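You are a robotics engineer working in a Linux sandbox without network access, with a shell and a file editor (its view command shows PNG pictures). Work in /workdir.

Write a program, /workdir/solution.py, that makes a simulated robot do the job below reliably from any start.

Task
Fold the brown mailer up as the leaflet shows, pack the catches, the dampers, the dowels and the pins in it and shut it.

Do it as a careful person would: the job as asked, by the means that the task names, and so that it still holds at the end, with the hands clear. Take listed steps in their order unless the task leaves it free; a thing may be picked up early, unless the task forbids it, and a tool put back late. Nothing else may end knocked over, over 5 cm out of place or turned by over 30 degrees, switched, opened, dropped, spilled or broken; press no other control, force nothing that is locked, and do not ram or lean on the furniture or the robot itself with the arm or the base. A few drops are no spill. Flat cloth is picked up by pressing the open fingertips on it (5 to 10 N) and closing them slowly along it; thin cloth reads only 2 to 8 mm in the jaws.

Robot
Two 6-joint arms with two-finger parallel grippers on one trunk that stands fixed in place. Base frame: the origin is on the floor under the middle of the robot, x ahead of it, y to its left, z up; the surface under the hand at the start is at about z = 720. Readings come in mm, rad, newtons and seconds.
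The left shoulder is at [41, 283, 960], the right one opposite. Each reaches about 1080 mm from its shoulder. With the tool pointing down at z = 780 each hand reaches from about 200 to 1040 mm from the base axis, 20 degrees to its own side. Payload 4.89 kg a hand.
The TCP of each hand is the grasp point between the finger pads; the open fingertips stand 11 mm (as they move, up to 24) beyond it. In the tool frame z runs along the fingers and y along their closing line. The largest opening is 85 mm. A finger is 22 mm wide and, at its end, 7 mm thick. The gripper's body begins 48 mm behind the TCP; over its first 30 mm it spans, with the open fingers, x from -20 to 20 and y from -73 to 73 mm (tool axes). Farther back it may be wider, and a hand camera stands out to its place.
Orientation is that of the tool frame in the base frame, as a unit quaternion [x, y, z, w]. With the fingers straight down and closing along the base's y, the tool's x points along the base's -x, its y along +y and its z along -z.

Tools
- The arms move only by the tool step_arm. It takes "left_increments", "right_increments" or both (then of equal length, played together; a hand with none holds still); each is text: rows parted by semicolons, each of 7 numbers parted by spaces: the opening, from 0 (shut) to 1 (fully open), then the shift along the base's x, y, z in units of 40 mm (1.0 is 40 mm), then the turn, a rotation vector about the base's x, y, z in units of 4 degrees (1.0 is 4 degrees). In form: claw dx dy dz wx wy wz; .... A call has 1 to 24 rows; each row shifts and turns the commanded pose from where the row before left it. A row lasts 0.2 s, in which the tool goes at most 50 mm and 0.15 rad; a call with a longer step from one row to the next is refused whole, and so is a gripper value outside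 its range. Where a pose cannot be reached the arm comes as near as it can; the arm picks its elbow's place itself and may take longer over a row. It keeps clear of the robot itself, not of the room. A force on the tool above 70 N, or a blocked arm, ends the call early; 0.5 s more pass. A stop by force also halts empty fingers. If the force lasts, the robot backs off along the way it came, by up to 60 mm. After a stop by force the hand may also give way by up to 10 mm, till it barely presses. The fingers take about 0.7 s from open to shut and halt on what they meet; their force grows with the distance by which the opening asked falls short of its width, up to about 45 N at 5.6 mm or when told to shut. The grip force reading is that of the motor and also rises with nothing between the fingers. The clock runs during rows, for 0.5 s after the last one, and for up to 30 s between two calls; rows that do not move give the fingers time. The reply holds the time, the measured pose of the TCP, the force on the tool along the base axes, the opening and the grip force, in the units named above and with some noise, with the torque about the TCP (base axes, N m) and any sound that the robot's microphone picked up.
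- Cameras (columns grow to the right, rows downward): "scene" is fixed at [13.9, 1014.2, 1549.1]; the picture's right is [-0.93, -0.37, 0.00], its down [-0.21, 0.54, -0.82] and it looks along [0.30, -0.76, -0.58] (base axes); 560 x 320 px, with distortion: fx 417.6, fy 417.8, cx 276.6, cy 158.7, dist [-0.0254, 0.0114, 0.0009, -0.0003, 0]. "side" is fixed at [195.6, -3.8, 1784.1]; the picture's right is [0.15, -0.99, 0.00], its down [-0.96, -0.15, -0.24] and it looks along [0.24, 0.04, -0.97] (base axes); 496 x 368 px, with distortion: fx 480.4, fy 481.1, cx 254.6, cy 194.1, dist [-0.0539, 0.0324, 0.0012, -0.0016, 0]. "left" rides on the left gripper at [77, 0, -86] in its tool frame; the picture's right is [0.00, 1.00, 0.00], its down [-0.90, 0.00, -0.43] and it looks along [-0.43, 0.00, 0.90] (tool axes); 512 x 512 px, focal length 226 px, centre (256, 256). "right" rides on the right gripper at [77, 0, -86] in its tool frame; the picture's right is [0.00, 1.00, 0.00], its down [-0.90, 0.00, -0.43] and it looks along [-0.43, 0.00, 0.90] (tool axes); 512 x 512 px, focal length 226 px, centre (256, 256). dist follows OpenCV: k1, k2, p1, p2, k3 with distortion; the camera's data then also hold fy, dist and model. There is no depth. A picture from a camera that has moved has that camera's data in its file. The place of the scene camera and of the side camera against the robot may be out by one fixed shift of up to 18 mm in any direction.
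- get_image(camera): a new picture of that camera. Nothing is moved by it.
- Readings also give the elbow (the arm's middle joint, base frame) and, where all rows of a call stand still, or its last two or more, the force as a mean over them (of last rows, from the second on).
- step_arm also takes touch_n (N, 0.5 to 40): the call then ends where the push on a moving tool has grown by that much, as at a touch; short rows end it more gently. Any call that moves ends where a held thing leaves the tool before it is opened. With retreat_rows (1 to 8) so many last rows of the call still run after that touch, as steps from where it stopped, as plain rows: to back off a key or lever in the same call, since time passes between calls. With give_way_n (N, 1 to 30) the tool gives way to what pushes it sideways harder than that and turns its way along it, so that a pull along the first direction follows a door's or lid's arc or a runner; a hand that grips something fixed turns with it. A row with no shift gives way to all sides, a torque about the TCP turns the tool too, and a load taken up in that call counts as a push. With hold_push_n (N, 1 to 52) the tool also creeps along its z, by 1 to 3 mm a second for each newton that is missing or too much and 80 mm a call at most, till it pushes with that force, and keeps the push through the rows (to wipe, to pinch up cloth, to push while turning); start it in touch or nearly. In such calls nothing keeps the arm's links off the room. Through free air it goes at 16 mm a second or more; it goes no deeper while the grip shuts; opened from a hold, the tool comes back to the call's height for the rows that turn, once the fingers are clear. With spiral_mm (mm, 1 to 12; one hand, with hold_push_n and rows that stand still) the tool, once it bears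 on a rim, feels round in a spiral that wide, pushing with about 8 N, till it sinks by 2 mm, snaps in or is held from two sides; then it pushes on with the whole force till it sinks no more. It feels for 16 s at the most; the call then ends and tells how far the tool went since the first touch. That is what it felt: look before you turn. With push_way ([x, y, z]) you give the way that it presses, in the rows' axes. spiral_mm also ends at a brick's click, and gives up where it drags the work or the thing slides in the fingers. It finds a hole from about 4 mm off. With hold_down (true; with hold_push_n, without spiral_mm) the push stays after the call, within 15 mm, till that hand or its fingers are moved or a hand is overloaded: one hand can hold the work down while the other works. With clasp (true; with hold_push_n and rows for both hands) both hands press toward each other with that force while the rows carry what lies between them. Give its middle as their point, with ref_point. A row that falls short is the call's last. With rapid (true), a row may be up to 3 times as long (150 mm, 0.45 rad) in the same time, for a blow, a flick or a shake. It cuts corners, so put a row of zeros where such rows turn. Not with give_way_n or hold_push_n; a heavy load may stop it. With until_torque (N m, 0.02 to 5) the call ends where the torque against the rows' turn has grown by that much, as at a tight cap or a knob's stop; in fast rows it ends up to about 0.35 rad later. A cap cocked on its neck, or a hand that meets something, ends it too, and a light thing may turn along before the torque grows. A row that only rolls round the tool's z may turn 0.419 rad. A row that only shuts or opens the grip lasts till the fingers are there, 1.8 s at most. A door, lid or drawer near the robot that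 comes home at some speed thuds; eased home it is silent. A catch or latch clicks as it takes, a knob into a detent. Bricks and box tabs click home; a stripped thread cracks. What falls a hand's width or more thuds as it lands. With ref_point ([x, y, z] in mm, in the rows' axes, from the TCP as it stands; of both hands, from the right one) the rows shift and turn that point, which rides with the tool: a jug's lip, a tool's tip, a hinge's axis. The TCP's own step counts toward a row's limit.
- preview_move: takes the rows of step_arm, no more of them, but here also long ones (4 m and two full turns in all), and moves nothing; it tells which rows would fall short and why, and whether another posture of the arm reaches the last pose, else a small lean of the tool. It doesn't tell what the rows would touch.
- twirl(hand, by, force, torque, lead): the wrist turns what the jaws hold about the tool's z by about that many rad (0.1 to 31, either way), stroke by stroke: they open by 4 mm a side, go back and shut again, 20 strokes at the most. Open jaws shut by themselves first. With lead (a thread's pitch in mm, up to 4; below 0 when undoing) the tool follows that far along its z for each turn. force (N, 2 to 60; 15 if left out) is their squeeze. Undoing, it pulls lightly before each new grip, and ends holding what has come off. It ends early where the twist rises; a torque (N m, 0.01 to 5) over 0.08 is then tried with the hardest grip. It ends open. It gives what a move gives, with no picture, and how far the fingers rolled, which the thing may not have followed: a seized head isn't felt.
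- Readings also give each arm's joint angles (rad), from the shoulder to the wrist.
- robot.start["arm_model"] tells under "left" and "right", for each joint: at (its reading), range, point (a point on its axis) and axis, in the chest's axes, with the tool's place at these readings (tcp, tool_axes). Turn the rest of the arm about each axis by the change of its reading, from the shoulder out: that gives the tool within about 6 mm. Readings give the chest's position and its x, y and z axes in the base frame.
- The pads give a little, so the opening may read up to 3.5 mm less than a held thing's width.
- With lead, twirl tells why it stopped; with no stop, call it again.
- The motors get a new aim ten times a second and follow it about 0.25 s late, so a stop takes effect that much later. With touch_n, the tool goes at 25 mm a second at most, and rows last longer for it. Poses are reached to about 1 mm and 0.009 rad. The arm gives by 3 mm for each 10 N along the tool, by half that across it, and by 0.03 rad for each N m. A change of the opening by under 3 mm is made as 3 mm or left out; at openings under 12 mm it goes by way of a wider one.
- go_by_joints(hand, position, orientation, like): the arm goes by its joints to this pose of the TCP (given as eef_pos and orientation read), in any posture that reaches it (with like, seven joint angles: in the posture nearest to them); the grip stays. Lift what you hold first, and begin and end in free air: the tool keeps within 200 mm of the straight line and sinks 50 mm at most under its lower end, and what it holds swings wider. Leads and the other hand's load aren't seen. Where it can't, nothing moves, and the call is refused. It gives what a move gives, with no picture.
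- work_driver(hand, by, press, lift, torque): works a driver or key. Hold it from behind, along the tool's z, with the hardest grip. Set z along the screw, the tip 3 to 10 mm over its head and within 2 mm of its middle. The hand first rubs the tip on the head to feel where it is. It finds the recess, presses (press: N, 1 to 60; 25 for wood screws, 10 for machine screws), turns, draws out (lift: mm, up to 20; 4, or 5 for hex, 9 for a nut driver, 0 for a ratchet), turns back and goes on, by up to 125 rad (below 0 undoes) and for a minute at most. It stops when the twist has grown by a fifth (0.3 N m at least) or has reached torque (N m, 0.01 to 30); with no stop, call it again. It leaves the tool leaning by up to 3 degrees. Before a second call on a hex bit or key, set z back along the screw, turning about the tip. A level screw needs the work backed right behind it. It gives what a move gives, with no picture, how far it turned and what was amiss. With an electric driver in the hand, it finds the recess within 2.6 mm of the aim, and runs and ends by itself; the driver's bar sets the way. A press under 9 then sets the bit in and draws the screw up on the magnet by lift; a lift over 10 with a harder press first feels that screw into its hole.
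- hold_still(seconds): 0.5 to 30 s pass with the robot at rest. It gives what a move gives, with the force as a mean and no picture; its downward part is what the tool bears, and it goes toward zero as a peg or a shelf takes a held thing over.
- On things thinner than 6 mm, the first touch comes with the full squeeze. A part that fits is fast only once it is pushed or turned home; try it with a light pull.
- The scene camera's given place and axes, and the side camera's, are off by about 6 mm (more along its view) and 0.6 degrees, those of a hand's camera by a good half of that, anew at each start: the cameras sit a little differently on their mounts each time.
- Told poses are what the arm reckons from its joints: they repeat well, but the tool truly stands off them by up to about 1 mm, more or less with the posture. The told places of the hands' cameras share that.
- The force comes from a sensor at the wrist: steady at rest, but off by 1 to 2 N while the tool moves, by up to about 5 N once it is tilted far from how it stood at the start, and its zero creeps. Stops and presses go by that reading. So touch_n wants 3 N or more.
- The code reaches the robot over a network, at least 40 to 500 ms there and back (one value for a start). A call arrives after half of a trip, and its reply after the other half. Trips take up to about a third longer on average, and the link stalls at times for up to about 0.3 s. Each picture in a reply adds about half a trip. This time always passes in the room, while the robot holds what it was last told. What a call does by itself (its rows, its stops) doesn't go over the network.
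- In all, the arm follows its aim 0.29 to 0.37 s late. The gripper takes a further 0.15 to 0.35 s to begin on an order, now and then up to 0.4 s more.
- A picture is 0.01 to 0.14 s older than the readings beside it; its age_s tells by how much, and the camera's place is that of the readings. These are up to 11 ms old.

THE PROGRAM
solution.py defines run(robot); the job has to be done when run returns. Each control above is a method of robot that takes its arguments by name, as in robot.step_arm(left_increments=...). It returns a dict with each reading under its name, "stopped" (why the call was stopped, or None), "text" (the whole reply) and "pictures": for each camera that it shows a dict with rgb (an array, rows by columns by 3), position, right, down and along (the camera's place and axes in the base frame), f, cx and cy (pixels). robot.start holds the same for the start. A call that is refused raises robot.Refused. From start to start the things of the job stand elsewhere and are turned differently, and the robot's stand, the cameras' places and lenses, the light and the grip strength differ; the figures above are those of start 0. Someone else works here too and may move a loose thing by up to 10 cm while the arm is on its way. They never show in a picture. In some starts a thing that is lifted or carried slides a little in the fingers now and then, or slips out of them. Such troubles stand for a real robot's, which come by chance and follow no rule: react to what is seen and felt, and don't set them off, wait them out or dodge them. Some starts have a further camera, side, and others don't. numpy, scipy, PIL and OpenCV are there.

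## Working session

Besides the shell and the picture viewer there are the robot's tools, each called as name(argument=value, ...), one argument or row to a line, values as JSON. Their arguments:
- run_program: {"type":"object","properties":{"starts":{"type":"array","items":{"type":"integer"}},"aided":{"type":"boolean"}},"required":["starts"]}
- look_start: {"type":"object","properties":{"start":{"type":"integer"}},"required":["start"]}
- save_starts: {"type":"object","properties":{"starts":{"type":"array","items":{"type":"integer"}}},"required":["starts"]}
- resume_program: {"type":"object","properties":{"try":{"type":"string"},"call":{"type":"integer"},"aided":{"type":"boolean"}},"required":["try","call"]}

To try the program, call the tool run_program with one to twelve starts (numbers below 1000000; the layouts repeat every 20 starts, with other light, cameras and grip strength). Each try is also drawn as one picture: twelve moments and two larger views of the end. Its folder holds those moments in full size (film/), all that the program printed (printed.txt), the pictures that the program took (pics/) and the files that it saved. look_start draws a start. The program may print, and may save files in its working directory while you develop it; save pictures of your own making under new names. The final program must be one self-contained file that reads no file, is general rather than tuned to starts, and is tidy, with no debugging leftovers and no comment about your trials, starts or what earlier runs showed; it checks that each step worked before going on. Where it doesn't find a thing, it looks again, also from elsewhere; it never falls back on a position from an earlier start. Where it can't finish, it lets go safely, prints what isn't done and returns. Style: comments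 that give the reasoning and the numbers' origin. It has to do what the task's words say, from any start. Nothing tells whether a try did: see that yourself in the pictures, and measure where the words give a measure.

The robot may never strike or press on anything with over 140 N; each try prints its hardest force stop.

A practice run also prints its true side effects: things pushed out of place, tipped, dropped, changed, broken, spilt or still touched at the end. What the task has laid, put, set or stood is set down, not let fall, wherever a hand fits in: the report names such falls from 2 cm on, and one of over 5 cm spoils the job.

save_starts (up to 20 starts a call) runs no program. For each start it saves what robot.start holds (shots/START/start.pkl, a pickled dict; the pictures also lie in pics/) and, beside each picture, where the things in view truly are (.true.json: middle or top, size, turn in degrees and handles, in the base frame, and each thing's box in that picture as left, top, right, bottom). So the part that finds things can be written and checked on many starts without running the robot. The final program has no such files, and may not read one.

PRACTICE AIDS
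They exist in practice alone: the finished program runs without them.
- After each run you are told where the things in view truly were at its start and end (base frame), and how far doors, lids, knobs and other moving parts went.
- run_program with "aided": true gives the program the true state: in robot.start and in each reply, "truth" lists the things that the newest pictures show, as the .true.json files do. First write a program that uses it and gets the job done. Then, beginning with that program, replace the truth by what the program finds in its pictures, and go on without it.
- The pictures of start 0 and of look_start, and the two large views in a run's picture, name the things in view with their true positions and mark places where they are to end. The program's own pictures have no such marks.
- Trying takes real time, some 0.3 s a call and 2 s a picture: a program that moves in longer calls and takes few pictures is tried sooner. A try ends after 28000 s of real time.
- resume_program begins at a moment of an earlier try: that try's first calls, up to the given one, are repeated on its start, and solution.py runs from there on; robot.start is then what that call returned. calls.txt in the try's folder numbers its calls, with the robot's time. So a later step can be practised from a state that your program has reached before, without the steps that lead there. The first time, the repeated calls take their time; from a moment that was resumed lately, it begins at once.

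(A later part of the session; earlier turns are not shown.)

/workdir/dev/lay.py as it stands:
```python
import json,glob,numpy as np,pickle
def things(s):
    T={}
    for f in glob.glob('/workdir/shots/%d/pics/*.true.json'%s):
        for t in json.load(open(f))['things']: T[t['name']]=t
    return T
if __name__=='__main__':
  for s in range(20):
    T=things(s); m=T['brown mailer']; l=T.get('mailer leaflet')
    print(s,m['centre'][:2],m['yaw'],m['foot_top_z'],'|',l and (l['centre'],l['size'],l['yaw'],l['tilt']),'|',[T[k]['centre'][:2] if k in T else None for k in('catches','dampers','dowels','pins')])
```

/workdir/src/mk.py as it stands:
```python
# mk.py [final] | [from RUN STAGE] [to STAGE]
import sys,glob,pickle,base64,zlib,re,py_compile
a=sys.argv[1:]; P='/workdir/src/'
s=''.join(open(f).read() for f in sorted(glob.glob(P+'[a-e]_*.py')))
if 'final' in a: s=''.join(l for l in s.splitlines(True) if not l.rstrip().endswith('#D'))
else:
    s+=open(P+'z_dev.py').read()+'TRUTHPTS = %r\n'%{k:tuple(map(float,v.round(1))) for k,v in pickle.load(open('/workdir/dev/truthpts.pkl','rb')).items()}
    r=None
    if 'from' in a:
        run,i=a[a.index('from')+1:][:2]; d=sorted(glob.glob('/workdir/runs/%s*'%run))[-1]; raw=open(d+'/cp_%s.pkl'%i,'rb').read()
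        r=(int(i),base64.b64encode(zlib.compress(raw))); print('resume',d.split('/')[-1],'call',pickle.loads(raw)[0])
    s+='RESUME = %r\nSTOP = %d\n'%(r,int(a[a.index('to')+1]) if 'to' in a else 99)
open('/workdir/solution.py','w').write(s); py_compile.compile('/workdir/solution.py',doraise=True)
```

```bash
cd /workdir; cat src/c_lay.py
```

```text
# ---------------------------------------------------------------- the scene, and laying the blank ready

HULL = flat(cv2.convexHull(np.vstack(MAILER.outlines(dict(x=0, y=0, yaw=0)))[:, :2].astype('f4'))[:, 0])
HUB = vec(0, 45, 0)           # the middle of the smallest circle round the blank
PLACE = dict(x=8, y=8, yaw=4)


def distances(places, outlines):
    """How far each place lies outside the nearest of these outlines."""
    outlines = [outline[:, :2].astype('f4') for outline in outlines]
    return vec(*(min(-cv2.pointPolygonTest(outline, (x, y), True) for outline in outlines) for x, y in places))


class Scene:
    """What is known of the table, the mailer and the cartons."""

    def __init__(self, robot):
        self.rig = Rig(robot)
        self.left, self.right = self.hands = self.rig.hands
        self.cartons, self.packed = make_cartons(), set()
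        self.state = self.table = self.bench = self.stand = self.holder = None

    @property
    def box(self): return Frame.of(self.state)

    def overlook(self, x, y, turn, lean=0, z=320):
        """Pictures from high above, with the cameras turned outward by this much. The leaflet is 265 high."""
        for hand in self.hands:
            here = hand.aim(BASE)
            hand.to(BASE, (*here[:2], max(here[2], 290)), speed=220)
            hand.to(BASE, (x, -hand.side * y, z), 180 + hand.side * turn, (0, -hand.side * lean), 85, END, 220).wait()
        self.rig.run()
        return self.rig.shoot()

    def survey(self):
        """Find everything. The blank also serves to calibrate the cameras, seen with them turned three ways."""
        shots = []
        for x, y in ((0, 0), (-60, 90), (70, -40)):
            shots += self.overlook(450 + x, 220 + y, 0) + self.overlook(560 + x, 190 + y, -90, 20, 300)
            shots += self.overlook(640 + x, 220 + y, 90)
            state = search_mailer(shots[-6:], dict(x=540, y=0, yaw=0), 260, 180)
            self.state, tally = fit(MAILER, state, PLACE, shots, [s.card for s in shots], (12, 7, 4, 3, 3), calibrate=1)
            self.table = Table(shots)
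            missing = [c.name for c in self.cartons if not c.find(shots, self.table.places(6))]
            missing += ['mailer'] * (agreement(tally) < .7) + ['leaflet'] * (not self.table.found)
            trace(self, 'survey', tally, shots); print(self.left.mount, self.right.mount, self.table.front, self.table.left, self.table.right, vec(*self.table.dbg[1].values()), missing)  #D
            if not missing:
                return self.choose_bench()
        raise Snag('cannot find the ' + ', '.join(missing))

    def choose_bench(self):
        """The blank is folded between the arms, lid away from the robot, its front edge 25 mm onto the table.

        Low, leaning hands clear the chest from x = 275 on (the floor's middle at 384), and easily from 450 on."""
        nearest = max(self.table.front + 134, 384)

        def cost(place):
            x, y = place
            gap = self.table.gap(Frame(x, y, -90).out(HULL)).min()
            return 5 * max(0, 16 - gap) + .1 * abs(y) + .3 * abs(x - max(nearest, 450))

        x, y = min(lattice(nearest, nearest + 50, -80, 80, 5), key=cost)
        # With its lid up the mailer needs less room behind, and then stands at the easy distance.
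        self.bench, self.stand = Frame(x, y, -90), Frame(max(x, 450), y, -90)
        print('bench', x, y, self.table.gap(self.bench.out(HULL)).min())  #D

    def review(self):
        """Find the flat blank and the cartons anew: any of them may have been moved."""
        shots = []
        for x, y, turn in ((190, 250, 90), (130, 220, 0), (330, 330, 90)):
            shots += self.overlook(max(self.table.front + x, 450), y, turn)
            state = search_mailer(shots, self.state, 140, 60)
            state, tally = fit(MAILER, state, PLACE, shots, [s.card for s in shots])
            missing = [c.name for c in self.cartons if not c.find(shots, self.table.places(6))]
            trace(self, 'review', tally, shots, state)  #D
            if agreement(tally) > .7:
                self.state = state
                if not missing:
                    return
        raise Snag('cannot find the ' + ', '.join(missing or ['mailer']))

    # ------------------------------------------------------------ cartons

    def hand_for(self, place): return self.left if place[1] > self.bench.origin[1] else self.right

    def fits(self, hand, frame, spin, lean, place=(0, 0, 8)):
        """Can the open hand stand at a carton like this, clear of the leaflet and of the robot itself?"""
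        R = frame.R @ attitude(spin, *polar(lean, spin))
        tip = frame.out(place)
        middles, radii = zip(*balls(sum(hand_rods(85), []), tip - 16 * R[:, 2], R))
        return hand.can_reach(tip, R) and (self.table.gap(np.array(middles)) > radii).all()

    @staticmethod
    def grip_frame(carton):
        """The carton's frame, turned so that a hand with spin -90 has its camera on the robot's side."""
        return Frame(carton.state['x'], carton.state['y'], 180 + carton.state['yaw'] % 180)

    def spot(self, carton):
        """Look at a carton from straight above, where its coloured sides don't show, till it is seen lying there."""
        for _ in range(4):
            frame = self.grip_frame(carton)
            hand = self.hand_for(frame.origin)
            lean = next((lean for lean in (0, -15, -30, 15) if self.fits(hand, frame, -90, lean, (0, 77 + 2 * lean, 130))), 0)
            self.travel(hand, frame, (0, 77 + 2 * lean, 130), -90, (0, -lean), 85).settle()
            near = self.table.places(5)
            near = near[np.linalg.norm(near - frame.origin[:2], axis=1) < 160]
            if not carton.find(self.rig.shoot(hand), near):
                x = self.table.front + 150
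                need(any(carton.find(self.overlook(max(x, 450), y, turn), self.table.places(6))
                         for y, turn in ((300, 90), (330, 0), (180, 0))), 'cannot find the ' + carton.name)
            elif math.dist(frame.origin, carton.frame.origin) < 20:
                trace_carton(self, carton)  #D
                return hand
        raise Snag('the %s will not lie still' % carton.name)

    def travel(self, hand, frame, place, spin, lean, w, point=END):
        """Go over everything to a place: the upright lid is 215 high, and the leaflet 265."""
        hand.point = vec(*END)
        here, there = hand.aim(BASE), BASE.into(frame.out(place))
        if math.dist(here[:2], there[:2]) > 130:
            hand.to(BASE, (*here[:2], max(here[2], 290)), speed=220)
            hand.to(frame, (*place[:2], 290), spin, lean, w, speed=220)
        return hand.to(frame, place, spin, lean, w, point)

    def take(self, hand, carton, lean):
        """Grip a carton by its ends, the fingertips 10 mm down its sides, and lift it over the others."""
        frame = self.grip_frame(carton)
        hand.to(frame, (0, 0, 60), -90, (0, -lean), min(carton.length + 20, 85), (0, 0, reach(carton.length)))
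        hand.to(frame, (0, 0, 28), speed=80).settle()
        hand.to(frame, (0, 0, 8), speed=15).wait().run(touch_n=8)
        if hand.at(frame)[2] < 10:
            # 6 mm short of the width gives the full squeeze.
            hand.wait(5, carton.length - 7).run()
            print('grip', carton.name, hand.width, self.rig.last[hand.name + '_grasp_force'])  #D
            if self.holds(hand, carton):
                hand.to(frame, (0, 0, 36), speed=60)
                return True
            hand.wait(4, 85).settle()
        hand.to(frame, (0, 0, 100))
        return False

    @staticmethod
    def holds(hand, carton): return abs(hand.width - carton.length) < 3.6

    def carry(self, hand, carton):
        """Run the path with a carton in the hand, and tell whether it is still there."""
        try:
            hand.wait().run(carrying=True)
        except Snag:
            if self.holds(hand, carton) and 'left the tool' not in str(self.rig.last['stopped']):
                raise
        if self.holds(hand, carton):
            return True
        hand.by(BASE, (0, 0, 70)).run()
        return False

    def keep_free(self, path):
        """Outlines that the blank sweeps on its way, and those in which the hands work low or round the upright lid."""
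        outlines = [frame.out(HULL) for frame in path]
        # The blank goes 74 mm toward the robot while its back wall is folded.
        outlines += [self.bench.out(HULL), self.bench.out(HULL - (0, 74, 0)), self.stand.out(HULL)]
        return outlines + [self.stand.out(flat(rectangle(-340, 340, -70, 40))),
                           self.stand.out(flat([(-255, 0), (255, 0), (255, 110), (190, 175), (-190, 175), (-255, 110)]))]

    def in_the_way(self, carton, outlines):
        frame = self.grip_frame(carton)
        # No carton reaches farther than 40 mm from its middle.
        return (distances([frame.origin[:2]], outlines)[0] < 50
                or not self.fits(self.hand_for(frame.origin), frame, -90, 15))

    def park(self, carton, outlines):
        """Set a carton down on the nearest free place from which it can be packed."""
        hand = self.spot(carton)
        start = self.grip_frame(carton)
        lean = next((lean for lean in (0, 15, -15, -30) if self.fits(hand, start, -90, lean)), 0)
        places = self.table.places(20, 75)
        for other in self.cartons:
            if other is not carton:
                places = places[np.linalg.norm(places - other.frame.origin[:2], axis=1) > 110]
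        places = sorted(places[distances(places, outlines) > 65], key=lambda place: math.dist(place, start.origin[:2]))
        goals = (Frame(x, y, -90) for x, y in places if self.hand_for((x, y)) is hand)
        goal = next((goal for goal in goals if self.table.gap(np.linspace(start.origin, goal.origin, 9)[2:]).min() > 70
                     and all(self.fits(hand, goal, -90, angle) for angle in (lean, 20))), None)
        need(goal, 'no free place for the ' + carton.name)
        print('park', carton.name, start.origin[:2], goal.origin[:2], lean)  #D
        if self.take(hand, carton, lean) and self.carry(hand.to(goal, (0, 0, 36), -90, (0, -lean)), carton):
            hand.to(goal, (0, 0, 18), speed=40).run(carrying=True)
            hand.to(goal, (0, 0, 7.5), speed=10).wait().run(touch_n=6)
            hand.wait(4, min(carton.length + 16, 85)).settle().by(BASE, (0, 0, 80))
            carton.state = goal.state

    # ------------------------------------------------------------ sliding the blank

    def plan_slide(self):
        """Frames that take the blank to the bench, drawn toward the robot wherever the leaflet is in the way."""
        start, goal = self.box, self.bench
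        turn, shift = wrap(goal.yaw - start.yaw), goal.out(HUB) - start.out(HUB)
        n = math.ceil(max(abs(turn) / 3, np.linalg.norm(shift) / 10))
        gap = min(14, *(self.table.gap(frame.out(HULL)).min() - 1 for frame in (start, goal)))

        def frame(k, pull):
            yaw = start.yaw + turn * k / n
            return Frame(*(start.out(HUB) + shift * k / n - turn_z(yaw) @ HUB)[:2] - (pull, 0), yaw)

        pulls = [next(pull for pull in range(0, 400, 2) if self.table.gap(frame(k, pull).out(HULL)).min() >= gap)
                 for k in range(n + 1)]
        return [frame(k, pull) for k, pull in enumerate(pulls)]

    @staticmethod
    def nook(hand, cage, play, z=0):
        """The arguments of Hand.to that stand one finger in the corner between an ear and a side; the hands take opposite
        corners. A finger's sloping back would ride up on the board, so its pad faces the side, and a lean lifts the other."""
        (u, v), spin, w = -hand.side * vec(*cage[:2]), cage[2], 50
        place = u * (144.5 + 11 + play), v * (55.5 + BALL + play), BALL + z
        return place, spin, (0, 8 * v), w, (0, -v * cos(spin) * (w / 2 + BALL), reach(w) - BALL)

    def stroke(self, path, cage):
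        """The part of the path that the hands can do in this cage, uncrossed and with the wrists within 135 degrees."""
        spin = (cage[2] + path[0].yaw) % 360 - 180
        for k, frame in enumerate(path):
            nooks = [self.nook(hand, cage, 7) for hand in self.hands]
            left, right = tips = [frame.out(nook[0]) for nook in nooks]
            if (left[1] - right[1] < 110 or abs(spin + frame.yaw - path[0].yaw) > 135 or not all(
                    hand.can_reach(tip, frame.R @ attitude(cage[2], *nook[2])) for hand, tip, nook in zip(self.hands, tips, nooks))):
                return path[:k]
        return path

    def slide(self, path):
        """Cage the blank between two fingertips, with play so that it isn't squeezed, and move it along."""
        # Of equally good cages, the one whose pads push in the sense of the turn is best.
        cage = max(((u, v, spin) for u in (1, -1) for v in (1, -1) for spin in (0, 180)),
                   key=lambda cage: (len(self.stroke(path, cage)), -cage[0] * cage[1] * (path[-1].yaw - path[0].yaw)))
        path = self.stroke(path, cage)
        print('stroke', cage, len(path), path and vec(*path[-1].origin[:2], path[-1].yaw))  #D
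        need(len(path) > 1, 'cannot get at the blank')

        def both(frame, play, heights, **how):
            for hand, z in zip(self.hands, heights):
                hand.to(frame, *self.nook(hand, cage, play, z), **how)

        start = path[0]
        for hand in self.hands:
            self.travel(hand, start, *self.nook(hand, cage, 7, 70)).wait()
        self.rig.run()
        shots = self.rig.shoot()
        state, tally = fit(MAILER, self.state, PLACE, shots, [s.card for s in shots])
        trace(self, 'cage', tally, shots, state)  #D
        if agreement(tally) < .6 or math.dist(Frame.of(state).origin, start.origin) > 8:
            return
        # Feel for the table, unless the finger is beyond its edge: a tip that is 2 mm too high would pass over the board.
        start = Frame.of(state)
        for z, speed in ((20, 80), (5, 25), (-2, 5)):
            both(start, 7, (z, z), speed=speed)
        self.left.wait(), self.right.rest()
        heights = [max(hand.at(start)[2] - BALL, -.5) for hand in self.hands]
        print('table', vec(*heights)); self.left.tare(); self.right.tare()  #D
        if max(heights) < 2:
            both(start, 7, heights, steps=1)
            both(start, 1.5, heights, steps=2)
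            for before, frame in zip(path, path[1:]):
                both(frame, 1.5, heights, steps=math.ceil(math.dist(before.origin, frame.origin) / 14))
            self.left.wait(); self.right.rest(); rep(self.left, frame); rep(self.right, frame)  #D
            both(path[-1], 6, heights, steps=3)
            self.state.update(path[-1].state)
        for hand in self.hands:
            hand.by(BASE, (0, 0, 40), speed=80)
        self.rig.run()

    def lay_out(self):
        """Bring the blank to the bench, and first the cartons out of its way."""
        for _ in range(12):
            ready = math.dist(self.box.origin, self.bench.origin) < 8 and abs(wrap(self.box.yaw + 90)) < 4
            path = [self.box] if ready else self.plan_slide()
            outlines = self.keep_free(path)
            blocking = [carton for carton in self.cartons if self.in_the_way(carton, outlines)]
            if ready and not blocking:
                return
            # The farthest goes first, and so leaves the nearer places to the others.
            for carton in sorted(blocking, key=lambda carton: -abs(carton.state['y'])):
                self.park(carton, outlines)
            if not blocking:
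                self.slide(path)
            self.review()
        raise Snag('the blank does not come to its place')
```

```bash
cd /workdir; cat src/d_fold.py; cat src/e_main.py
```

```text
# ---------------------------------------------------------------- folding, packing and shutting

HINGE = vec(54, BOARD / 2)    # (y, z) of the back wall's crease
LID_HINGE = vec(54, 56.6)     # the lid's crease, once the back wall stands
SKIN = BALL + BOARD / 2       # from the middle of a fingertip to the middle of the board that it touches
GRIP = 25                     # the x at which the front wall is taken: clear of its thumb notch


def front_edge(back, front=0):
    """The front wall's edge while the back wall lies flat and the two creases stand at these angles."""
    return vec(GRIP, *(HINGE + polar(108, 180 - back) + polar(55, 180 - back - front)))


class Job(Scene):
    """The steps of the leaflet. Each is written for the right side, and mirrored by the hand's side s."""

    def angle(self, *name): return self.state.get(name if name[1:] else name[0], 0)
    def locked(self, s): return self.angle('inner', s) == 90

    def look(self, folded=(), height=190):
        """Find the mailer anew with the free hands. folded gives the angles expected of creases that have been worked."""
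        hands = [hand for hand in self.hands if hand is not self.holder]
        for hand in hands:
            # The camera then stands over the mailer's middle line, and sees past the ears of both walls.
            hand.to(self.box, (hand.side * 200, 77, height), -90, (hand.side * 30, 0), 0, END).wait()
        self.rig.run()
        shots = self.rig.shoot(*hands)
        cards = [shot.card for shot in shots]
        state = expected = {**self.state, **dict(folded)}
        slack = {**PLACE, **{name: 4 for name in MAILER.panels if name != 'floor' and state.get(name) != 90}}
        for _ in range(2):
            state = fit(MAILER, state, slack, shots, cards, (12, 6))[0]
            for name in dict(folded):
                state[name] = scan_fold(shots, state, name, range(0, 126, 5))
            state, tally = fit(MAILER, state, slack, shots, cards, (7, 4, 3), .3 * (len(hands) - 1))
            trace(self, 'look', tally, shots, state)  #D
            if agreement(tally) > .6:
                self.state = state
                return
            state = search_mailer(shots, expected, 140, 50)
        raise Snag('the mailer is not where and as it should be')

    def press(self, hand, place, spin, lean, newtons):
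        """Bear down on a place with the shut fingers. The arm gives by 1 mm for 3 N along the tool, or 6 N across."""
        box, place = self.box, vec(*place)
        hand.to(box, place + (0, 0, 20), spin, lean, 0, TIP).wait(3).run().tare()
        hand.to(box, place + (0, 0, 9), speed=25).to(box, place + (0, 0, 2), speed=6).rest()
        for _ in range(5):
            x, y, z = hand.force(box)
            if abs(z - newtons) < 3 and math.hypot(x, y) < 2.5:
                break
            hand.by(box, (x / 6, y / 6, (z - newtons) / 3) if z > 2 else (0, 0, -4), speed=6).rest()
        rep(hand, box, 'press')  #D
        need(hand.force(box)[2] > newtons / 2 and hand.at(box)[2] > place[2] - 2, 'found nothing to press on')

    def pinched(self, hand, what):
        rep(hand, self.box, what)  #D
        need(BOARD - 1.2 < hand.width < 2 * BOARD - .5, 'did not get hold of the ' + what)

    # ------------------------------------------------------------ the back and front walls

    def lift_front(self):
        """Nothing gets under flat board. So one hand pins the back wall, and a pad of the other lifts the front edge
        by friction, far enough to leave the crease between them bent."""
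        box, hand, w = self.box, self.right, 60
        self.left.to(box, (GRIP - 10, 72, 80), 180, (-30, 0), 0, TIP)
        hand.to(box, (GRIP, -117, 80), 0, (0, -4), w, (0, w / 2 + BALL, reach(w) - BALL)).run()
        self.press(self.left, (GRIP - 10, 72, BOARD), 180, (-30, 0), 20)
        hand.to(box, (GRIP, -117, 9)).wait(3).run().tare()
        hand.to(box, (GRIP, -117, 1.8), speed=5).rest()
        z = hand.at(box)[2] - 1
        rep(hand, box, 'table')  #D
        for y in np.arange(-114, -102, .7):
            if hand.to(box, (GRIP, y, z), speed=5).rest().force(box)[1] < -7:
                break
        rep(hand, box, 'edge')  #D
        # The push grows to about 14 N as the crease stiffens, and the pad leans back to stay under the edge.
        for back in np.interp(np.arange(1, 31), range(0, 31, 6), (0, 2, 6, 12, 18, 25)):
            inward = y + 109 + np.interp(back, (2, 20), (0, 5))
            place = front_edge(back, min(.45 * back, 9)) + (0, *polar(inward, -1.2 * back)) + (0, 0, z - .5)
            hand.to(box, place, lean=(0, -np.interp(back, (.5, 6), (4, 34))), speed=12, rate=15)
        hand.rest()
        rep(hand, box, 'lifted')  #D
        need(hand.force(box)[1] < -4, 'the front edge slipped off the finger')
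        hand.to(box, (GRIP, -130, 30), speed=40)

    def fold_back(self):
        """Fold the back wall's crease upside down: wall and lid stay on the table, and the floor is turned over them."""
        if self.angle('back') > 50:
            return
        self.lay_out()
        self.lift_front()
        box, hand, w = self.box, self.right, 50
        hand.to(box, (GRIP, -122, 14), 0, (0, -34), w, (0, w / 2, reach(w) - 12), 60)
        for back in range(4, 56, 3):
            hand.to(box, front_edge(back, 3), speed=50)
        # The fingers go 63 mm in, past the front wall onto the floor, so that the front crease is held flat.
        hand.to(box, front_edge(55), lean=(0, -35), point=(0, (w - BOARD) / 2, 24 - 63), speed=40)
        hand.to(box, front_edge(55), w=14, point=(0, (14 - BOARD) / 2, 24 - 63), steps=4).wait()
        hand.to(box, front_edge(55), w=0, point=(0, 0, 24 - 63), steps=2).wait(4).run()
        self.pinched(hand, 'floor')
        self.left.by(box, (0, 0, 12), speed=30).by(box, (-80, 40, 40)).to(box, (-300, 0, 200), -90, (0, 0)).run()
        # 135 degrees is as far as it goes, for the ears then meet the sides. The hand needs room from the leaflet for that.
        hand.to(box, (GRIP, 54, 1), lean=(0, 0), point=(0, 0, 124)).to(box, (GRIP, -20, 1), speed=60)
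        hand.to(box, (GRIP, -20, .5), lean=(0, 45), rate=25).rest()
        self.pinched(hand, 'floor')
        hand.to(box, (GRIP, -20, 1.5), lean=(0, 0)).to(box, (GRIP, 54, 1.5), speed=60)
        # Take hold of the front wall alone, and lay the floor down by it: the back wall and the lid rise.
        hand.wait(3, 16).settle().to(box, (GRIP, 54, 109.5), point=(0, 0, 44), speed=60).wait(5, 0).run()
        self.pinched(hand, 'front wall')
        for back in range(85, -1, -5):
            lean = 0, np.interp(back, (0, 50, 90), (-10, -40, 0))
            hand.to(box, (GRIP, *(HINGE + polar(108, 180 - back))), lean=lean, speed=60)
        stand = self.stand
        hand.to(stand, (GRIP, -54, 2), 0, (0, 0), speed=60).to(stand, (GRIP, -54, .5), lean=(0, 45), rate=25).wait()
        hand.to(stand, (GRIP, -54, .5), lean=(0, 0)).rest()
        self.pinched(hand, 'front wall')
        self.holder = hand
        self.state.update(stand.state, front=90)
        self.look({'back': 65})
        need(self.angle('back') > 50, 'the back wall does not stand')

    def hold_front(self, hand):
        """Hold the mailer by its front wall, upright and pressed lightly on the table."""
        if self.holder is hand:
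            return
        if self.holder:
            self.let_go()
        box, s = self.box, hand.side
        hand.to(box, (s * 35, -62, 95), -90 + 90 * s, (s * 15, 0), 44, END).settle()
        hand.to(box, (s * 35, -59, 22), speed=60).to(box, (s * 35, -54, 22), w=0, steps=5).wait()
        hand.by(box, (0, 0, -.7)).rest()
        self.pinched(hand, 'front wall')
        self.holder, self.state['front'] = hand, 90
        if math.dist(box.origin, self.stand.origin) > 15 or abs(wrap(box.yaw - self.stand.yaw)) > 4:
            hand.to(self.stand, (s * 35, -54, 21.5), -90 + 90 * s, (s * 15, 0), speed=50, rate=15).rest()
            self.state.update(self.stand.state)
            self.look()

    def let_go(self, next_holder=None):
        hand, self.holder = self.holder, next_holder
        hand.point = vec(*END)
        hand.wait(4, 36).settle().by(self.box, (hand.side * 15, -5, 80)).to(self.box, (hand.side * 220, -20, 200), -90, (0, 0)).run()
        self.look({'front': 88 if self.locked(1) else 70, **{('outer', s): 30 for s in (-1, 1) if 0 < self.angle('outer', s) - 9 < 60}})

    # ------------------------------------------------------------ the ears and the sides

    def fold_ears(self, hand):
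        """Wipe both ears of one side round to 150 degrees with the shut fingers."""
        s = hand.side
        for t, name in ((-1, 'front ear'), (1, 'back ear')):
            if self.angle(name, s) < 55:
                self.hold_front(hand.other)
                box = self.box
                hand.to(box, (s * 210, t * 90, 70), -90, (s * 40, 0), 0, KNOB).settle().to(box, (s * 133, t * 88, 24))
                for a in range(-10, 151, 10):
                    u, v = polar(34, a) + polar(14, a - 90)
                    hand.to(box, (s * (95 + u), t * (54 - v), 24), speed=40)
                hand.wait().to(box, (s * 72, t * 8, 30), speed=80).to(box, (s * 100, t * 8, 85), speed=100)
                hand.to(box, (s * 200, t * 8, 85))
        self.look({('front ear', s): 80, ('back ear', s): 80})
        need(min(self.angle('front ear', s), self.angle('back ear', s)) >= 55, 'an ear is not folded in')

    def raise_side(self, hand):
        """The holder rocks the mailer to let a finger under a side, which then is pushed up."""
        s, holder = hand.side, hand.other
        if self.angle('outer', s) > 25:
            return
        self.hold_front(holder)
        box, far_edge, crease = self.box, (-s * 98, 0, 0), (0, -54, BOARD / 2)
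        hand.to(box, (s * 245, 0, 50), -90, (s * 45, 0), 0, KNOB).settle().to(box, (s * 235, 0, 14), speed=60).run()
        # An ear that overhangs the side would block it, so the front wall is tilted out meanwhile.
        holder.swing(box, crease, (10, 0, 0)).swing(box, far_edge, (0, -s * 7, 0)).rest()
        hand.to(box, (s * 198, 0, 16), speed=60).run()
        holder.wait().swing(box, far_edge, (0, s * 7, 0), rate=10)
        for a in range(15, 96, 5):
            x, z = (98, BOARD / 2) + polar(92, a) + polar(11.3, a - 90)
            hand.to(box, (s * x, 0, z), speed=50)
        hand.wait().to(box, (s * 200, 0, 110), speed=80).run()
        holder.swing(box, crease, (-10, 0, 0))
        self.look({('outer', s): 40})
        need(self.angle('outer', s) > 25, 'a side wall has not risen')

    def hold_lid(self, hand):
        """Take the sagging lid by its flap and bring it upright, and the back wall with it."""
        box, s, x = self.box, hand.side, hand.side * 50
        y, z = box.into(MAILER.outlines(self.state)[list(MAILER.panels).index('flap')][4])[1:] - HINGE
        sag = math.degrees(math.atan2(z, y))
        print('sag', sag)  #D

        def on_lid(r, a): return (x, *(HINGE + polar(r, a)))

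        hand.to(box, (s * 200, 60, 260), -90 + 90 * s, (0, 10), 60, END).to(box, on_lid(235, sag), lean=(0, 15)).settle()
        hand.to(box, on_lid(180, sag), speed=80).to(box, on_lid(175, 75), speed=60)
        hand.to(box, on_lid(150, 75), w=30, steps=4).to(box, on_lid(150, 75), w=0, steps=4).wait(3)
        hand.swing(box, (0, *HINGE), (15, 0, 0)).by(box, (0, 0, -1.5)).rest()
        self.pinched(hand, 'lid')
        self.state.update(back=89, lid=0, flap=0)

    def free_side(self, hand):
        """As a wall comes upright its ear may bear the raised side down. Pushing the ears in lets the side spring up again."""
        box, s = self.box, hand.side
        if self.angle('outer', s) < 30:
            hand.to(box, (s * 126, 0, 110), -90, (s * 10, 0), 0, END).to(box, (s * 126, 0, 60)).to(box, (s * 122, 0, 22), speed=50)
            hand.to(box, (s * 100, 0, 22), speed=30).wait().to(box, (s * 100, 0, 100), speed=60)
            self.look({('outer', s): 35})
            need(self.angle('outer', s) > 24, 'a side wall does not rise')

    def span(self, hand, inner, outer, steps):
        """Put the ends of the two pads at these places."""
        s, jaw = hand.side, vec(*outer) - inner
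        w, skew = np.linalg.norm(jaw), math.degrees(math.atan2(-jaw[1], jaw[0]))
        lean = polar(math.degrees(math.asin(-jaw[2] / w)), -skew) * (s, 1)
        return hand.to(self.box, (inner + jaw / 2) * (s, 1, 1), -90 - s * skew, lean, w, (0, 0, reach(w)), steps=steps)

    def roll_side(self, hand, lid_hand=None):
        """One finger pushes the side up and its inner wall over the ears; the other then backs the outer wall.

        The ears pass under the wall's top only if the front and the back wall both are upright. On the first side
        the other hand has to hold the back, so the jaws stand skew and the outer pad pushes the front corner home."""
        self.free_side(hand)
        s, box = hand.side, self.box
        y, jaw = -10, vec(56, 0, -16)
        inner, w = vec(228, y, 110), np.linalg.norm(jaw)
        hand.to(box, (inner + jaw / 2) * (s, 1, 1), -90, (s * 16, 0), w, (0, 0, reach(w))).settle()
        self.span(hand, vec(228, y, 26), (228, y, 26) + jaw, 5)
        for a in range(24, 91, 3):
            if lid_hand and a > 45:
                # By the top of the arc the outer finger stands well before the front wall, which leans out by 25 mm.
                y, jaw = y - 17 / 15, jaw + vec(-25, -68, -10) / 15
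            x, z = (98, BOARD / 2) + polar(114, a) + (np.interp(a, (30, 90), (14, 19)), np.interp(a, (30, 90), (-18, -26)))
            self.span(hand, vec(x, y, z), (x, y, z) + jaw, 2 if a == 24 else 1)
        for a in range(95, 171, 5):
            x, z = ((95, 56.6) + polar(np.interp(a, (90, 170), (33, 37)), a)
                    + polar(np.interp(a, (90, 135, 170), (19, 13, 5)), a - 90))
            inner = vec(x, y, z)
            self.span(hand, inner, inner + jaw, 1)
        hand.wait()
        if lid_hand:
            self.span(hand, inner + (4, 17, 0), (93, -55.5, 42), 10).rest()
            peek(self, 'corner'); rep(hand, box)  #D
            lid_hand.swing(box, (0, *HINGE), (5, 0, 0)).rest()
            self.span(hand, vec(62, -10, 42), (93, -56, 40), 6).rest()
            peek(self, 'deeper'); rep(hand, box)  #D
            # The outer pad, 22 mm wide, rolls round the corner till the jaws are square to the wall.
            for skew, along, z in ((50, -5, 32), (40, 1, 30), (30, 7, 30), (15, 13, 30), (0, 19, 30)):
                out = polar(1, -skew)
                outer = (99.35, -55) + polar(along, 90 - skew) - (.5 + max(0, along - 11) * sin(skew) / cos(skew)) * out
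                inner = outer - out * (outer[0] + 11 * sin(skew) - 74) / cos(skew)
                self.span(hand, vec(*inner, z), (*outer, z), 4)
            y = -36
        else:
            self.span(hand, inner, (99, y, 49), 5).wait(4)
            self.span(hand, vec(64, y, 42), (99, y, 40), 6).rest()
            rep(hand, box, 'deeper')  #D
            self.span(hand, vec(74, y, 30), (99, y, 30), 4)
        # The tabs drag on the floor for the last 20 degrees, so the inner wall is pushed home by its lower edge.
        for inner, outer, z, steps in ((65, 100, 12, 5), (65, 100, 6, 3), (80, 99.5, 6, 6), (91.5, 98, 6, 6)):
            self.span(hand, vec(inner, y, z), (outer, y, z), steps).wait(2 * (z == 6))
        hand.wait(5, 0).run()
        rep(hand, box, 'clamp')  #D
        need(7 < hand.width < 12.5, 'the inner wall has not come down')

    def press_top(self, hand, y):
        """Press on a rolled wall with about 20 N, to make its tabs click into their slots. The hand leans off the lid."""
        box, x = self.box, hand.side * 94
        hand.to(box, (x, y, 72), -90, (0, -8 if y < 0 else -20), 0, END).wait(3).settle().tare()
        hand.to(box, (x, y, 61), speed=20).to(box, (x, y, 51), speed=5).rest()
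        rep(hand, box, 'top')  #D
        hand.by(box, (0, 0, 25), speed=60).run()

    def lock_side(self, hand):
        s, other = hand.side, hand.other
        if self.locked(s):
            return
        clicks = self.rig.clicks
        if self.locked(-s):
            self.hold_front(other)
            self.roll_side(hand)
        else:
            self.hold_front(hand)
            self.hold_lid(other)
            self.let_go(other)
            self.roll_side(hand, other)
            self.holder = None
            other.wait(4, 40).settle().by(self.box, (0, 0, 75)).to(self.box, (-s * 120, -62, 230), lean=(-s * 15, 0))
            self.hold_front(other)
        hand.point = vec(*END)
        hand.wait(6, 14).wait(2, 24).settle().by(self.box, (0, 0, 66))
        for y in (-10, 22, -28):
            if self.rig.clicks < clicks + 2:
                self.press_top(hand, y)
        hand.to(self.box, (s * 200, -10, 130))
        need(self.rig.clicks >= clicks + 2, 'the tabs have not clicked home')
        self.state.update({(name, s): 90 for name in ('outer', 'top', 'inner', 'front ear', 'back ear')})
        self.look({'back': 88})

    # ------------------------------------------------------------ the cartons

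    def pack(self, carton):
        """The cartons lie in one layer, two by two. Open fingers don't fit between them and the walls, so each is let go
        with the fingertips just over its neighbours, 8 mm above the floor."""
        if carton.name in self.packed:
            return
        if self.holder:
            self.let_go()
        hand = self.spot(carton)
        need(self.take(hand, carton, 15), 'did not get hold of the ' + carton.name)
        box, (x, y) = self.box, carton.slot
        u, v, z = hand.aim(box)
        s = math.copysign(1, u)
        if v > 0:
            # Low over the table, and round the wings, which reach out to 133.
            hand.to(box, (s * max(abs(u), 235), v, z)).to(box, (s * 230, 0, z), -90, (0, -15))
        if v > 0 or abs(u) > 165:
            hand.to(box, (s * 165, -15, z), -90, (0, -15))
        hand.by(box, (0, 0, 78 - z), speed=100).to(box, (x, y - 6, 78), -90, (0, -15))
        hand.to(box, (x, y, 55), speed=60).to(box, (x, y, 19.5), speed=40)
        need(self.carry(hand, carton), 'lost the ' + carton.name)
        rep(hand, box, 'put')  #D
        hand.wait(4, carton.length + 4).settle().by(box, (0, -20, 80))
        hand.to(box, (-hand.side * 50, -30, 130), -90 + 90 * hand.side, (0, 0), 0, END, rate=45).settle()
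        need(carton.shows(self.rig.shoot(hand), Frame(*box.out((x, y, 0))[:2], box.yaw)), 'the %s are not in the mailer' % carton.name)
        if carton.name in NEW: print(box.into(SEEN[carton.name]['centre']) - (x, y, 0), SEEN[carton.name]['tilt'])  #D
        self.packed.add(carton.name)
        hand.to(box, (hand.side * 230, -30, 190), -90, speed=220, rate=45)

    # ------------------------------------------------------------ the lid

    def fold_wing(self, hand, gap):
        """The front finger wipes the wing round, and the jaws then clamp it back against the lid, to this gap."""
        box, s, w, z = self.box, hand.side, 40, 112
        hand.to(box, (s * 200, 100, 190), -90 + 90 * s, (s * 55, 0), w, (0, 0, reach(w))).settle().to(box, (s * 120, 95, z))
        for a in range(-10, 101, 10):
            x, y = (87, 54 + w / 2 + BALL) + polar(30, -a) + polar(10, 90 - a)
            hand.to(box, (s * x, y, z), speed=40)
        hand.wait().to(box, (s * 58, 49, z), speed=40).wait().to(box, (s * 58, 42.5, z), w=26, steps=3).wait()
        hand.to(box, (s * 58, 54 + BOARD / 2 - max(gap, BOARD) / 2, z), w=gap, steps=5).wait(4).run()
        rep(hand, box, 'wing')  #D

    def fold_lid(self):
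        """The wings are folded to stand square. The flap gets less: its spring against the front wall keeps the lid shut."""
        left, right = self.hands
        self.look()
        box = self.box
        left.to(box, (-120, 40, 260), 180, (-15, 0), 50, END).to(box, (-40, 54, 250)).settle()
        left.to(box, (-10, 54, 148), speed=80).wait(6, 0).by(box, (0, 0, -1.5)).rest()
        self.pinched(left, 'lid')
        self.fold_wing(right, 0)
        left.wait(4, 40).settle().by(box, (-25, 0, 95)).run()
        right.by(box, (0, 0, -1.5))
        left.to(box, (0, 85, 250), 180, (-15, 0), 0, TIP).settle().to(box, (0, 70, 197), speed=80)
        for a in range(0, 113, 8):
            left.to(box, (0, *((54, 161.2) + polar(36, 90 + a) + polar(SKIN, a))), speed=30)
        left.wait().to(box, (0, 10, 240), speed=80).to(box, (-200, 60, 250))
        self.fold_wing(left, 10)
        for hand in self.hands:
            hand.wait(4, 24)
        self.rig.run()
        for hand in self.hands:
            hand.wait()
        self.rig.run()
        for hand in self.hands:
            hand.resync().by(box, (hand.side * 82, 0, 57), speed=80)
        self.look({('wing', -1): 95, ('wing', 1): 100, 'flap': 55})
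        need(min(self.angle('wing', -1), self.angle('wing', 1)) > 84 and self.angle('flap') > 35, 'the wings or the flap stand out')

    def straddle(self, hand, slope, flap, away=0, **how):
        """Fingertips on the lid and on the flap, 30 mm to either side of their crease, or that far away from there."""
        crease = LID_HINGE + polar(104.6, 180 - slope)
        a = crease + polar(30, -slope) + polar(SKIN, 90 - slope)
        b = crease + polar(30, 180 - slope + flap) + polar(SKIN, 90 - slope + flap)
        w, lean = np.linalg.norm(a - b) - 2 * BALL, slope - flap / 2
        middle = (a + b) / 2 + polar(away, 90 - lean)
        return hand.to(self.box, (0, *middle), 180, (0, lean), w, (0, 0, reach(w) - BALL), **how)

    def shut(self):
        """One hand holds the mailer down. The other lowers the lid, with the flap bent to 113 degrees, at which its edge
        passes 8 mm behind the front wall."""
        box, hand = self.box, self.left
        start = min(90, 180 - self.angle('back') - self.angle('lid'))
        self.right.to(box, (200, -30, 150), -90, (40, 0), 0, TIP)
        hand.to(box, (-150, 40, 260), 180, (0, 10), 50, END)
        self.press(self.right, (96, -30, 58), -90, (40, 0), 13)
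        self.straddle(hand, start, 70, 75).settle()
        self.straddle(hand, start, 70, speed=60)
        self.straddle(hand, start - 4, 92, speed=15).wait(3)
        self.straddle(hand, start - 8, 113, speed=15).wait(4).run()
        peek(self, 'bent'); rep(hand, box)  #D
        need(hand.width < hand.w + 2.5, 'the flap does not bend')
        for slope in np.arange(start - 11, 22, -3):
            self.straddle(hand, slope, 113, steps=1 if slope > 40 else 2)
        self.straddle(hand, 22, 113, steps=2).rest()
        peek(self, 'in'); rep(hand, box)  #D
        need(hand.at(box)[2] - hand.aim(box)[2] < 3.5, 'the flap has not entered')

        def on_lid(slope): return (0, *(LID_HINGE + polar(74.6, 180 - slope) + polar(SKIN, 90 - slope)))

        # From here the finger on the lid pushes alone.
        hand.to(box, on_lid(21), lean=(0, 0), point=(0, hand.w / 2 + BALL, reach(hand.w) - BALL), speed=30, rate=25)
        for slope in range(18, -1, -3):
            hand.to(box, on_lid(slope), speed=20)
        hand.wait().by(box, (0, 0, -3), speed=5).rest()
        rep(hand, box, 'shut')  #D
        hand.by(box, (0, 0, 60), speed=40).run()
        self.right.by(box, (0, 0, 10), speed=30).by(box, (60, 0, 60))
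        self.look({'flap': 89, 'lid': 89})
        if self.angle('lid') > 70:
            # From low down, each degree of the lid moves its far edge by 5 mm against the table.
            self.look({'lid': 89}, 100)
        need(self.angle('lid') > 85, 'the lid does not stay shut')

    def recover(self):
        """Let go of whatever is held, and draw both hands straight up."""
        self.holder = None
        for hand in self.hands:
            hand.path, hand.point = [], vec(*END)
            hand.resync().wait(5, min(hand.width + 16, 85) if hand.width > 1 else 0).settle()
            hand.by(BASE, (0, 0, max(0, 250 - hand.aim(BASE)[2])), speed=80).run()
        if self.angle('back') > 50:
            self.look({name: self.state.get(name, 0) for name in MAILER.panels if name != 'floor' and self.state.get(name) != 90})
        elif self.bench:
            self.review()


def run(robot):
    robot = Spy(robot)  #D
    job = Job(robot)
    left, right = job.hands
    steps = [('finding the things', job.survey), ('laying the blank ready', job.lay_out), ('the back and front walls', job.fold_back),
             ('the left ears', lambda: job.fold_ears(left)), ('the right ears', lambda: job.fold_ears(right)),
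             ('raising the right side', lambda: job.raise_side(right)), ('raising the left side', lambda: job.raise_side(left)),
             ('locking the right side', lambda: job.lock_side(right)), ('locking the left side', lambda: job.lock_side(left)),
             *[('packing the ' + carton.name, lambda carton=carton: job.pack(carton)) for carton in job.cartons],
             ('the wings and the flap', job.fold_lid), ('shutting the lid', job.shut)]
    first = restore(job)  #D
    for k, (name, step) in enumerate(steps):
        if k < first: continue  #D
        checkpoint(job, k, name)  #D
        if k >= STOP: return  #D
        for attempt in range(3):
            try:
                if attempt:
                    job.recover()
                step()
                break
            except (Snag, robot.Refused) as snag:
                print('SNAG %s: %s.' % (name, snag))
                job.rig.shoot(); robot.get_image(camera='scene'); peek(job, 'snag')  #D
            except Exception: print(traceback.format_exc()[-700:]); return  #D
        else:
            print('Not done: ' + name)
            return
    print('The mailer is folded, packed and shut.')
```

```bash
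cd /workdir; sed -i 's/rate=45/rate=40/g' src/d_fold.py; grep -n "rate=" src/*.py | grep -v "rate=1\|rate=2"; python3 dev/lay.py; python3 src/mk.py to 2; ls runs | tail -5
```

```text
src/a_base.py:124:    def to(self, frame, place, spin=None, lean=None, w=None, point=None, speed=150, rate=35, steps=None):
src/b_see.py:176:def fit(shape, state, slack, shots, images, spans=(12, 7, 4, 3), calibrate=0):
src/d_fold.py:324:        hand.to(box, (-hand.side * 50, -30, 130), -90 + 90 * hand.side, (0, 0), 0, END, rate=40).settle()
src/d_fold.py:328:        hand.to(box, (hand.side * 230, -30, 190), -90, speed=220, rate=40)
0 [383.0, 38.0] -94.0 [720.0, 723.0] | ([746.0, -104.0, 853.0], [420.0, 193.0, 265.0], -105.0, 0) | [[522.0, 260.0], [401.0, 349.0], [363.0, -369.0], [450.0, -243.0]]
1 [507.0, -3.0] -88.0 [720.0, 723.0] | None | [[620.0, 397.0], [739.0, 194.0], [759.0, -211.0], [666.0, -372.0]]
2 [589.0, 59.0] 138.0 [720.0, 723.0] | ([919.0, 82.0, 853.0], [420.0, 193.0, 265.0], -75.0, 0) | [[547.0, 315.0], [689.0, 275.0], [547.0, -398.0], [628.0, -331.0]]
3 [453.0, -140.0] -45.0 [720.0, 723.0] | None | [[408.0, 297.0], [530.0, 266.0], [493.0, -481.0], [392.0, -318.0]]
4 [511.0, -73.0] -80.0 [720.0, 723.0] | None | [[450.0, 235.0], [744.0, 174.0], [652.0, -251.0], [537.0, -405.0]]
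5 [654.0, 48.0] 173.0 [720.0, 723.0] | None | [[514.0, 342.0], [523.0, 247.0], [588.0, -363.0], [814.0, -279.0]]
6 [492.0, 56.0] -60.0 [720.0, 723.0] | ([865.0, 179.0, 853.0], [420.0, 193.0, 265.0], -80.0, 0) | [[671.0, 322.0], [468.0, 431.0], [718.0, -94.0], [520.0, -360.0]]
7 [662.0, 110.0] 97.0 [720.0, 723.0] | None | [[530.0, 300.0], [633.0, 408.0], [827.0, -225.0], [627.0, -274.0]]
8 [680.0, -158.0] 100.0 [720.0, 723.0] | None | [[574.0, 116.0], [647.0, 196.0], [718.0, -478.0], [462.0, -318.0]]
9 [385.0, -43.0] -94.0 [720.0, 723.0] | ([770.0, -78.0, 853.0], [420.0, 193.0, 265.0], -94.0, 0) | [[558.0, 136.0], [386.0, 232.0], [386.0, -354.0], [409.0, -479.0]]
10 [555.0, 110.0] -120.0 [720.0, 723.0] | None | [[816.0, 227.0], [476.0, 379.0], [687.0, -183.0], [575.0, -169.0]]
11 [598.0, 119.0] -126.0 [720.0, 723.0] | None | [[508.0, 366.0], [618.0, 402.0], [493.0, -136.0], [561.0, -262.0]]
12 [611.0, -15.0] -150.0 [720.0, 723.0] | None | [[594.0, 239.0], [602.0, 359.0], [710.0, -419.0], [501.0, -247.0]]
13 [580.0, 91.0] -87.0 [720.0, 723.0] | None | [[541.0, 448.0], [685.0, 297.0], [486.0, -141.0], [677.0, -207.0]]
14 [490.0, 51.0] 32.0 [720.0, 723.0] | None | [[653.0, 255.0], [553.0, 400.0], [391.0, -332.0], [543.0, -248.0]]
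15 [435.0, 15.0] -97.0 [720.0, 723.0] | ([822.0, 32.0, 853.0], [420.0, 193.0, 265.0], -80.0, 0) | [[494.0, 334.0], [599.0, 290.0], [502.0, -266.0], [390.0, -317.0]]
16 [559.0, 11.0] -37.0 [720.0, 723.0] | None | [[546.0, 341.0], [450.0, 293.0], [597.0, -386.0], [458.0, -285.0]]
17 [491.0, -11.0] -71.0 [720.0, 723.0] | ([862.0, 30.0, 853.0], [420.0, 193.0, 265.0], -90.0, 0) | [[522.0, 333.0], [439.0, 423.0], [385.0, -286.0], [616.0, -252.0]]
18 [569.0, -86.0] -62.0 [720.0, 723.0] | None | [[635.0, 340.0], [503.0, 265.0], [680.0, -351.0], [519.0, -343.0]]
19 [472.0, -94.0] 20.0 [720.0, 723.0] | ([799.0, 10.0, 853.0], [420.0, 193.0, 265.0], -90.0, 0) | [[391.0, 368.0], [525.0, 344.0], [534.0, -358.0], [357.0, -382.0]]
050_start15
051_start0
051_start7
052_start7
053_start0
```

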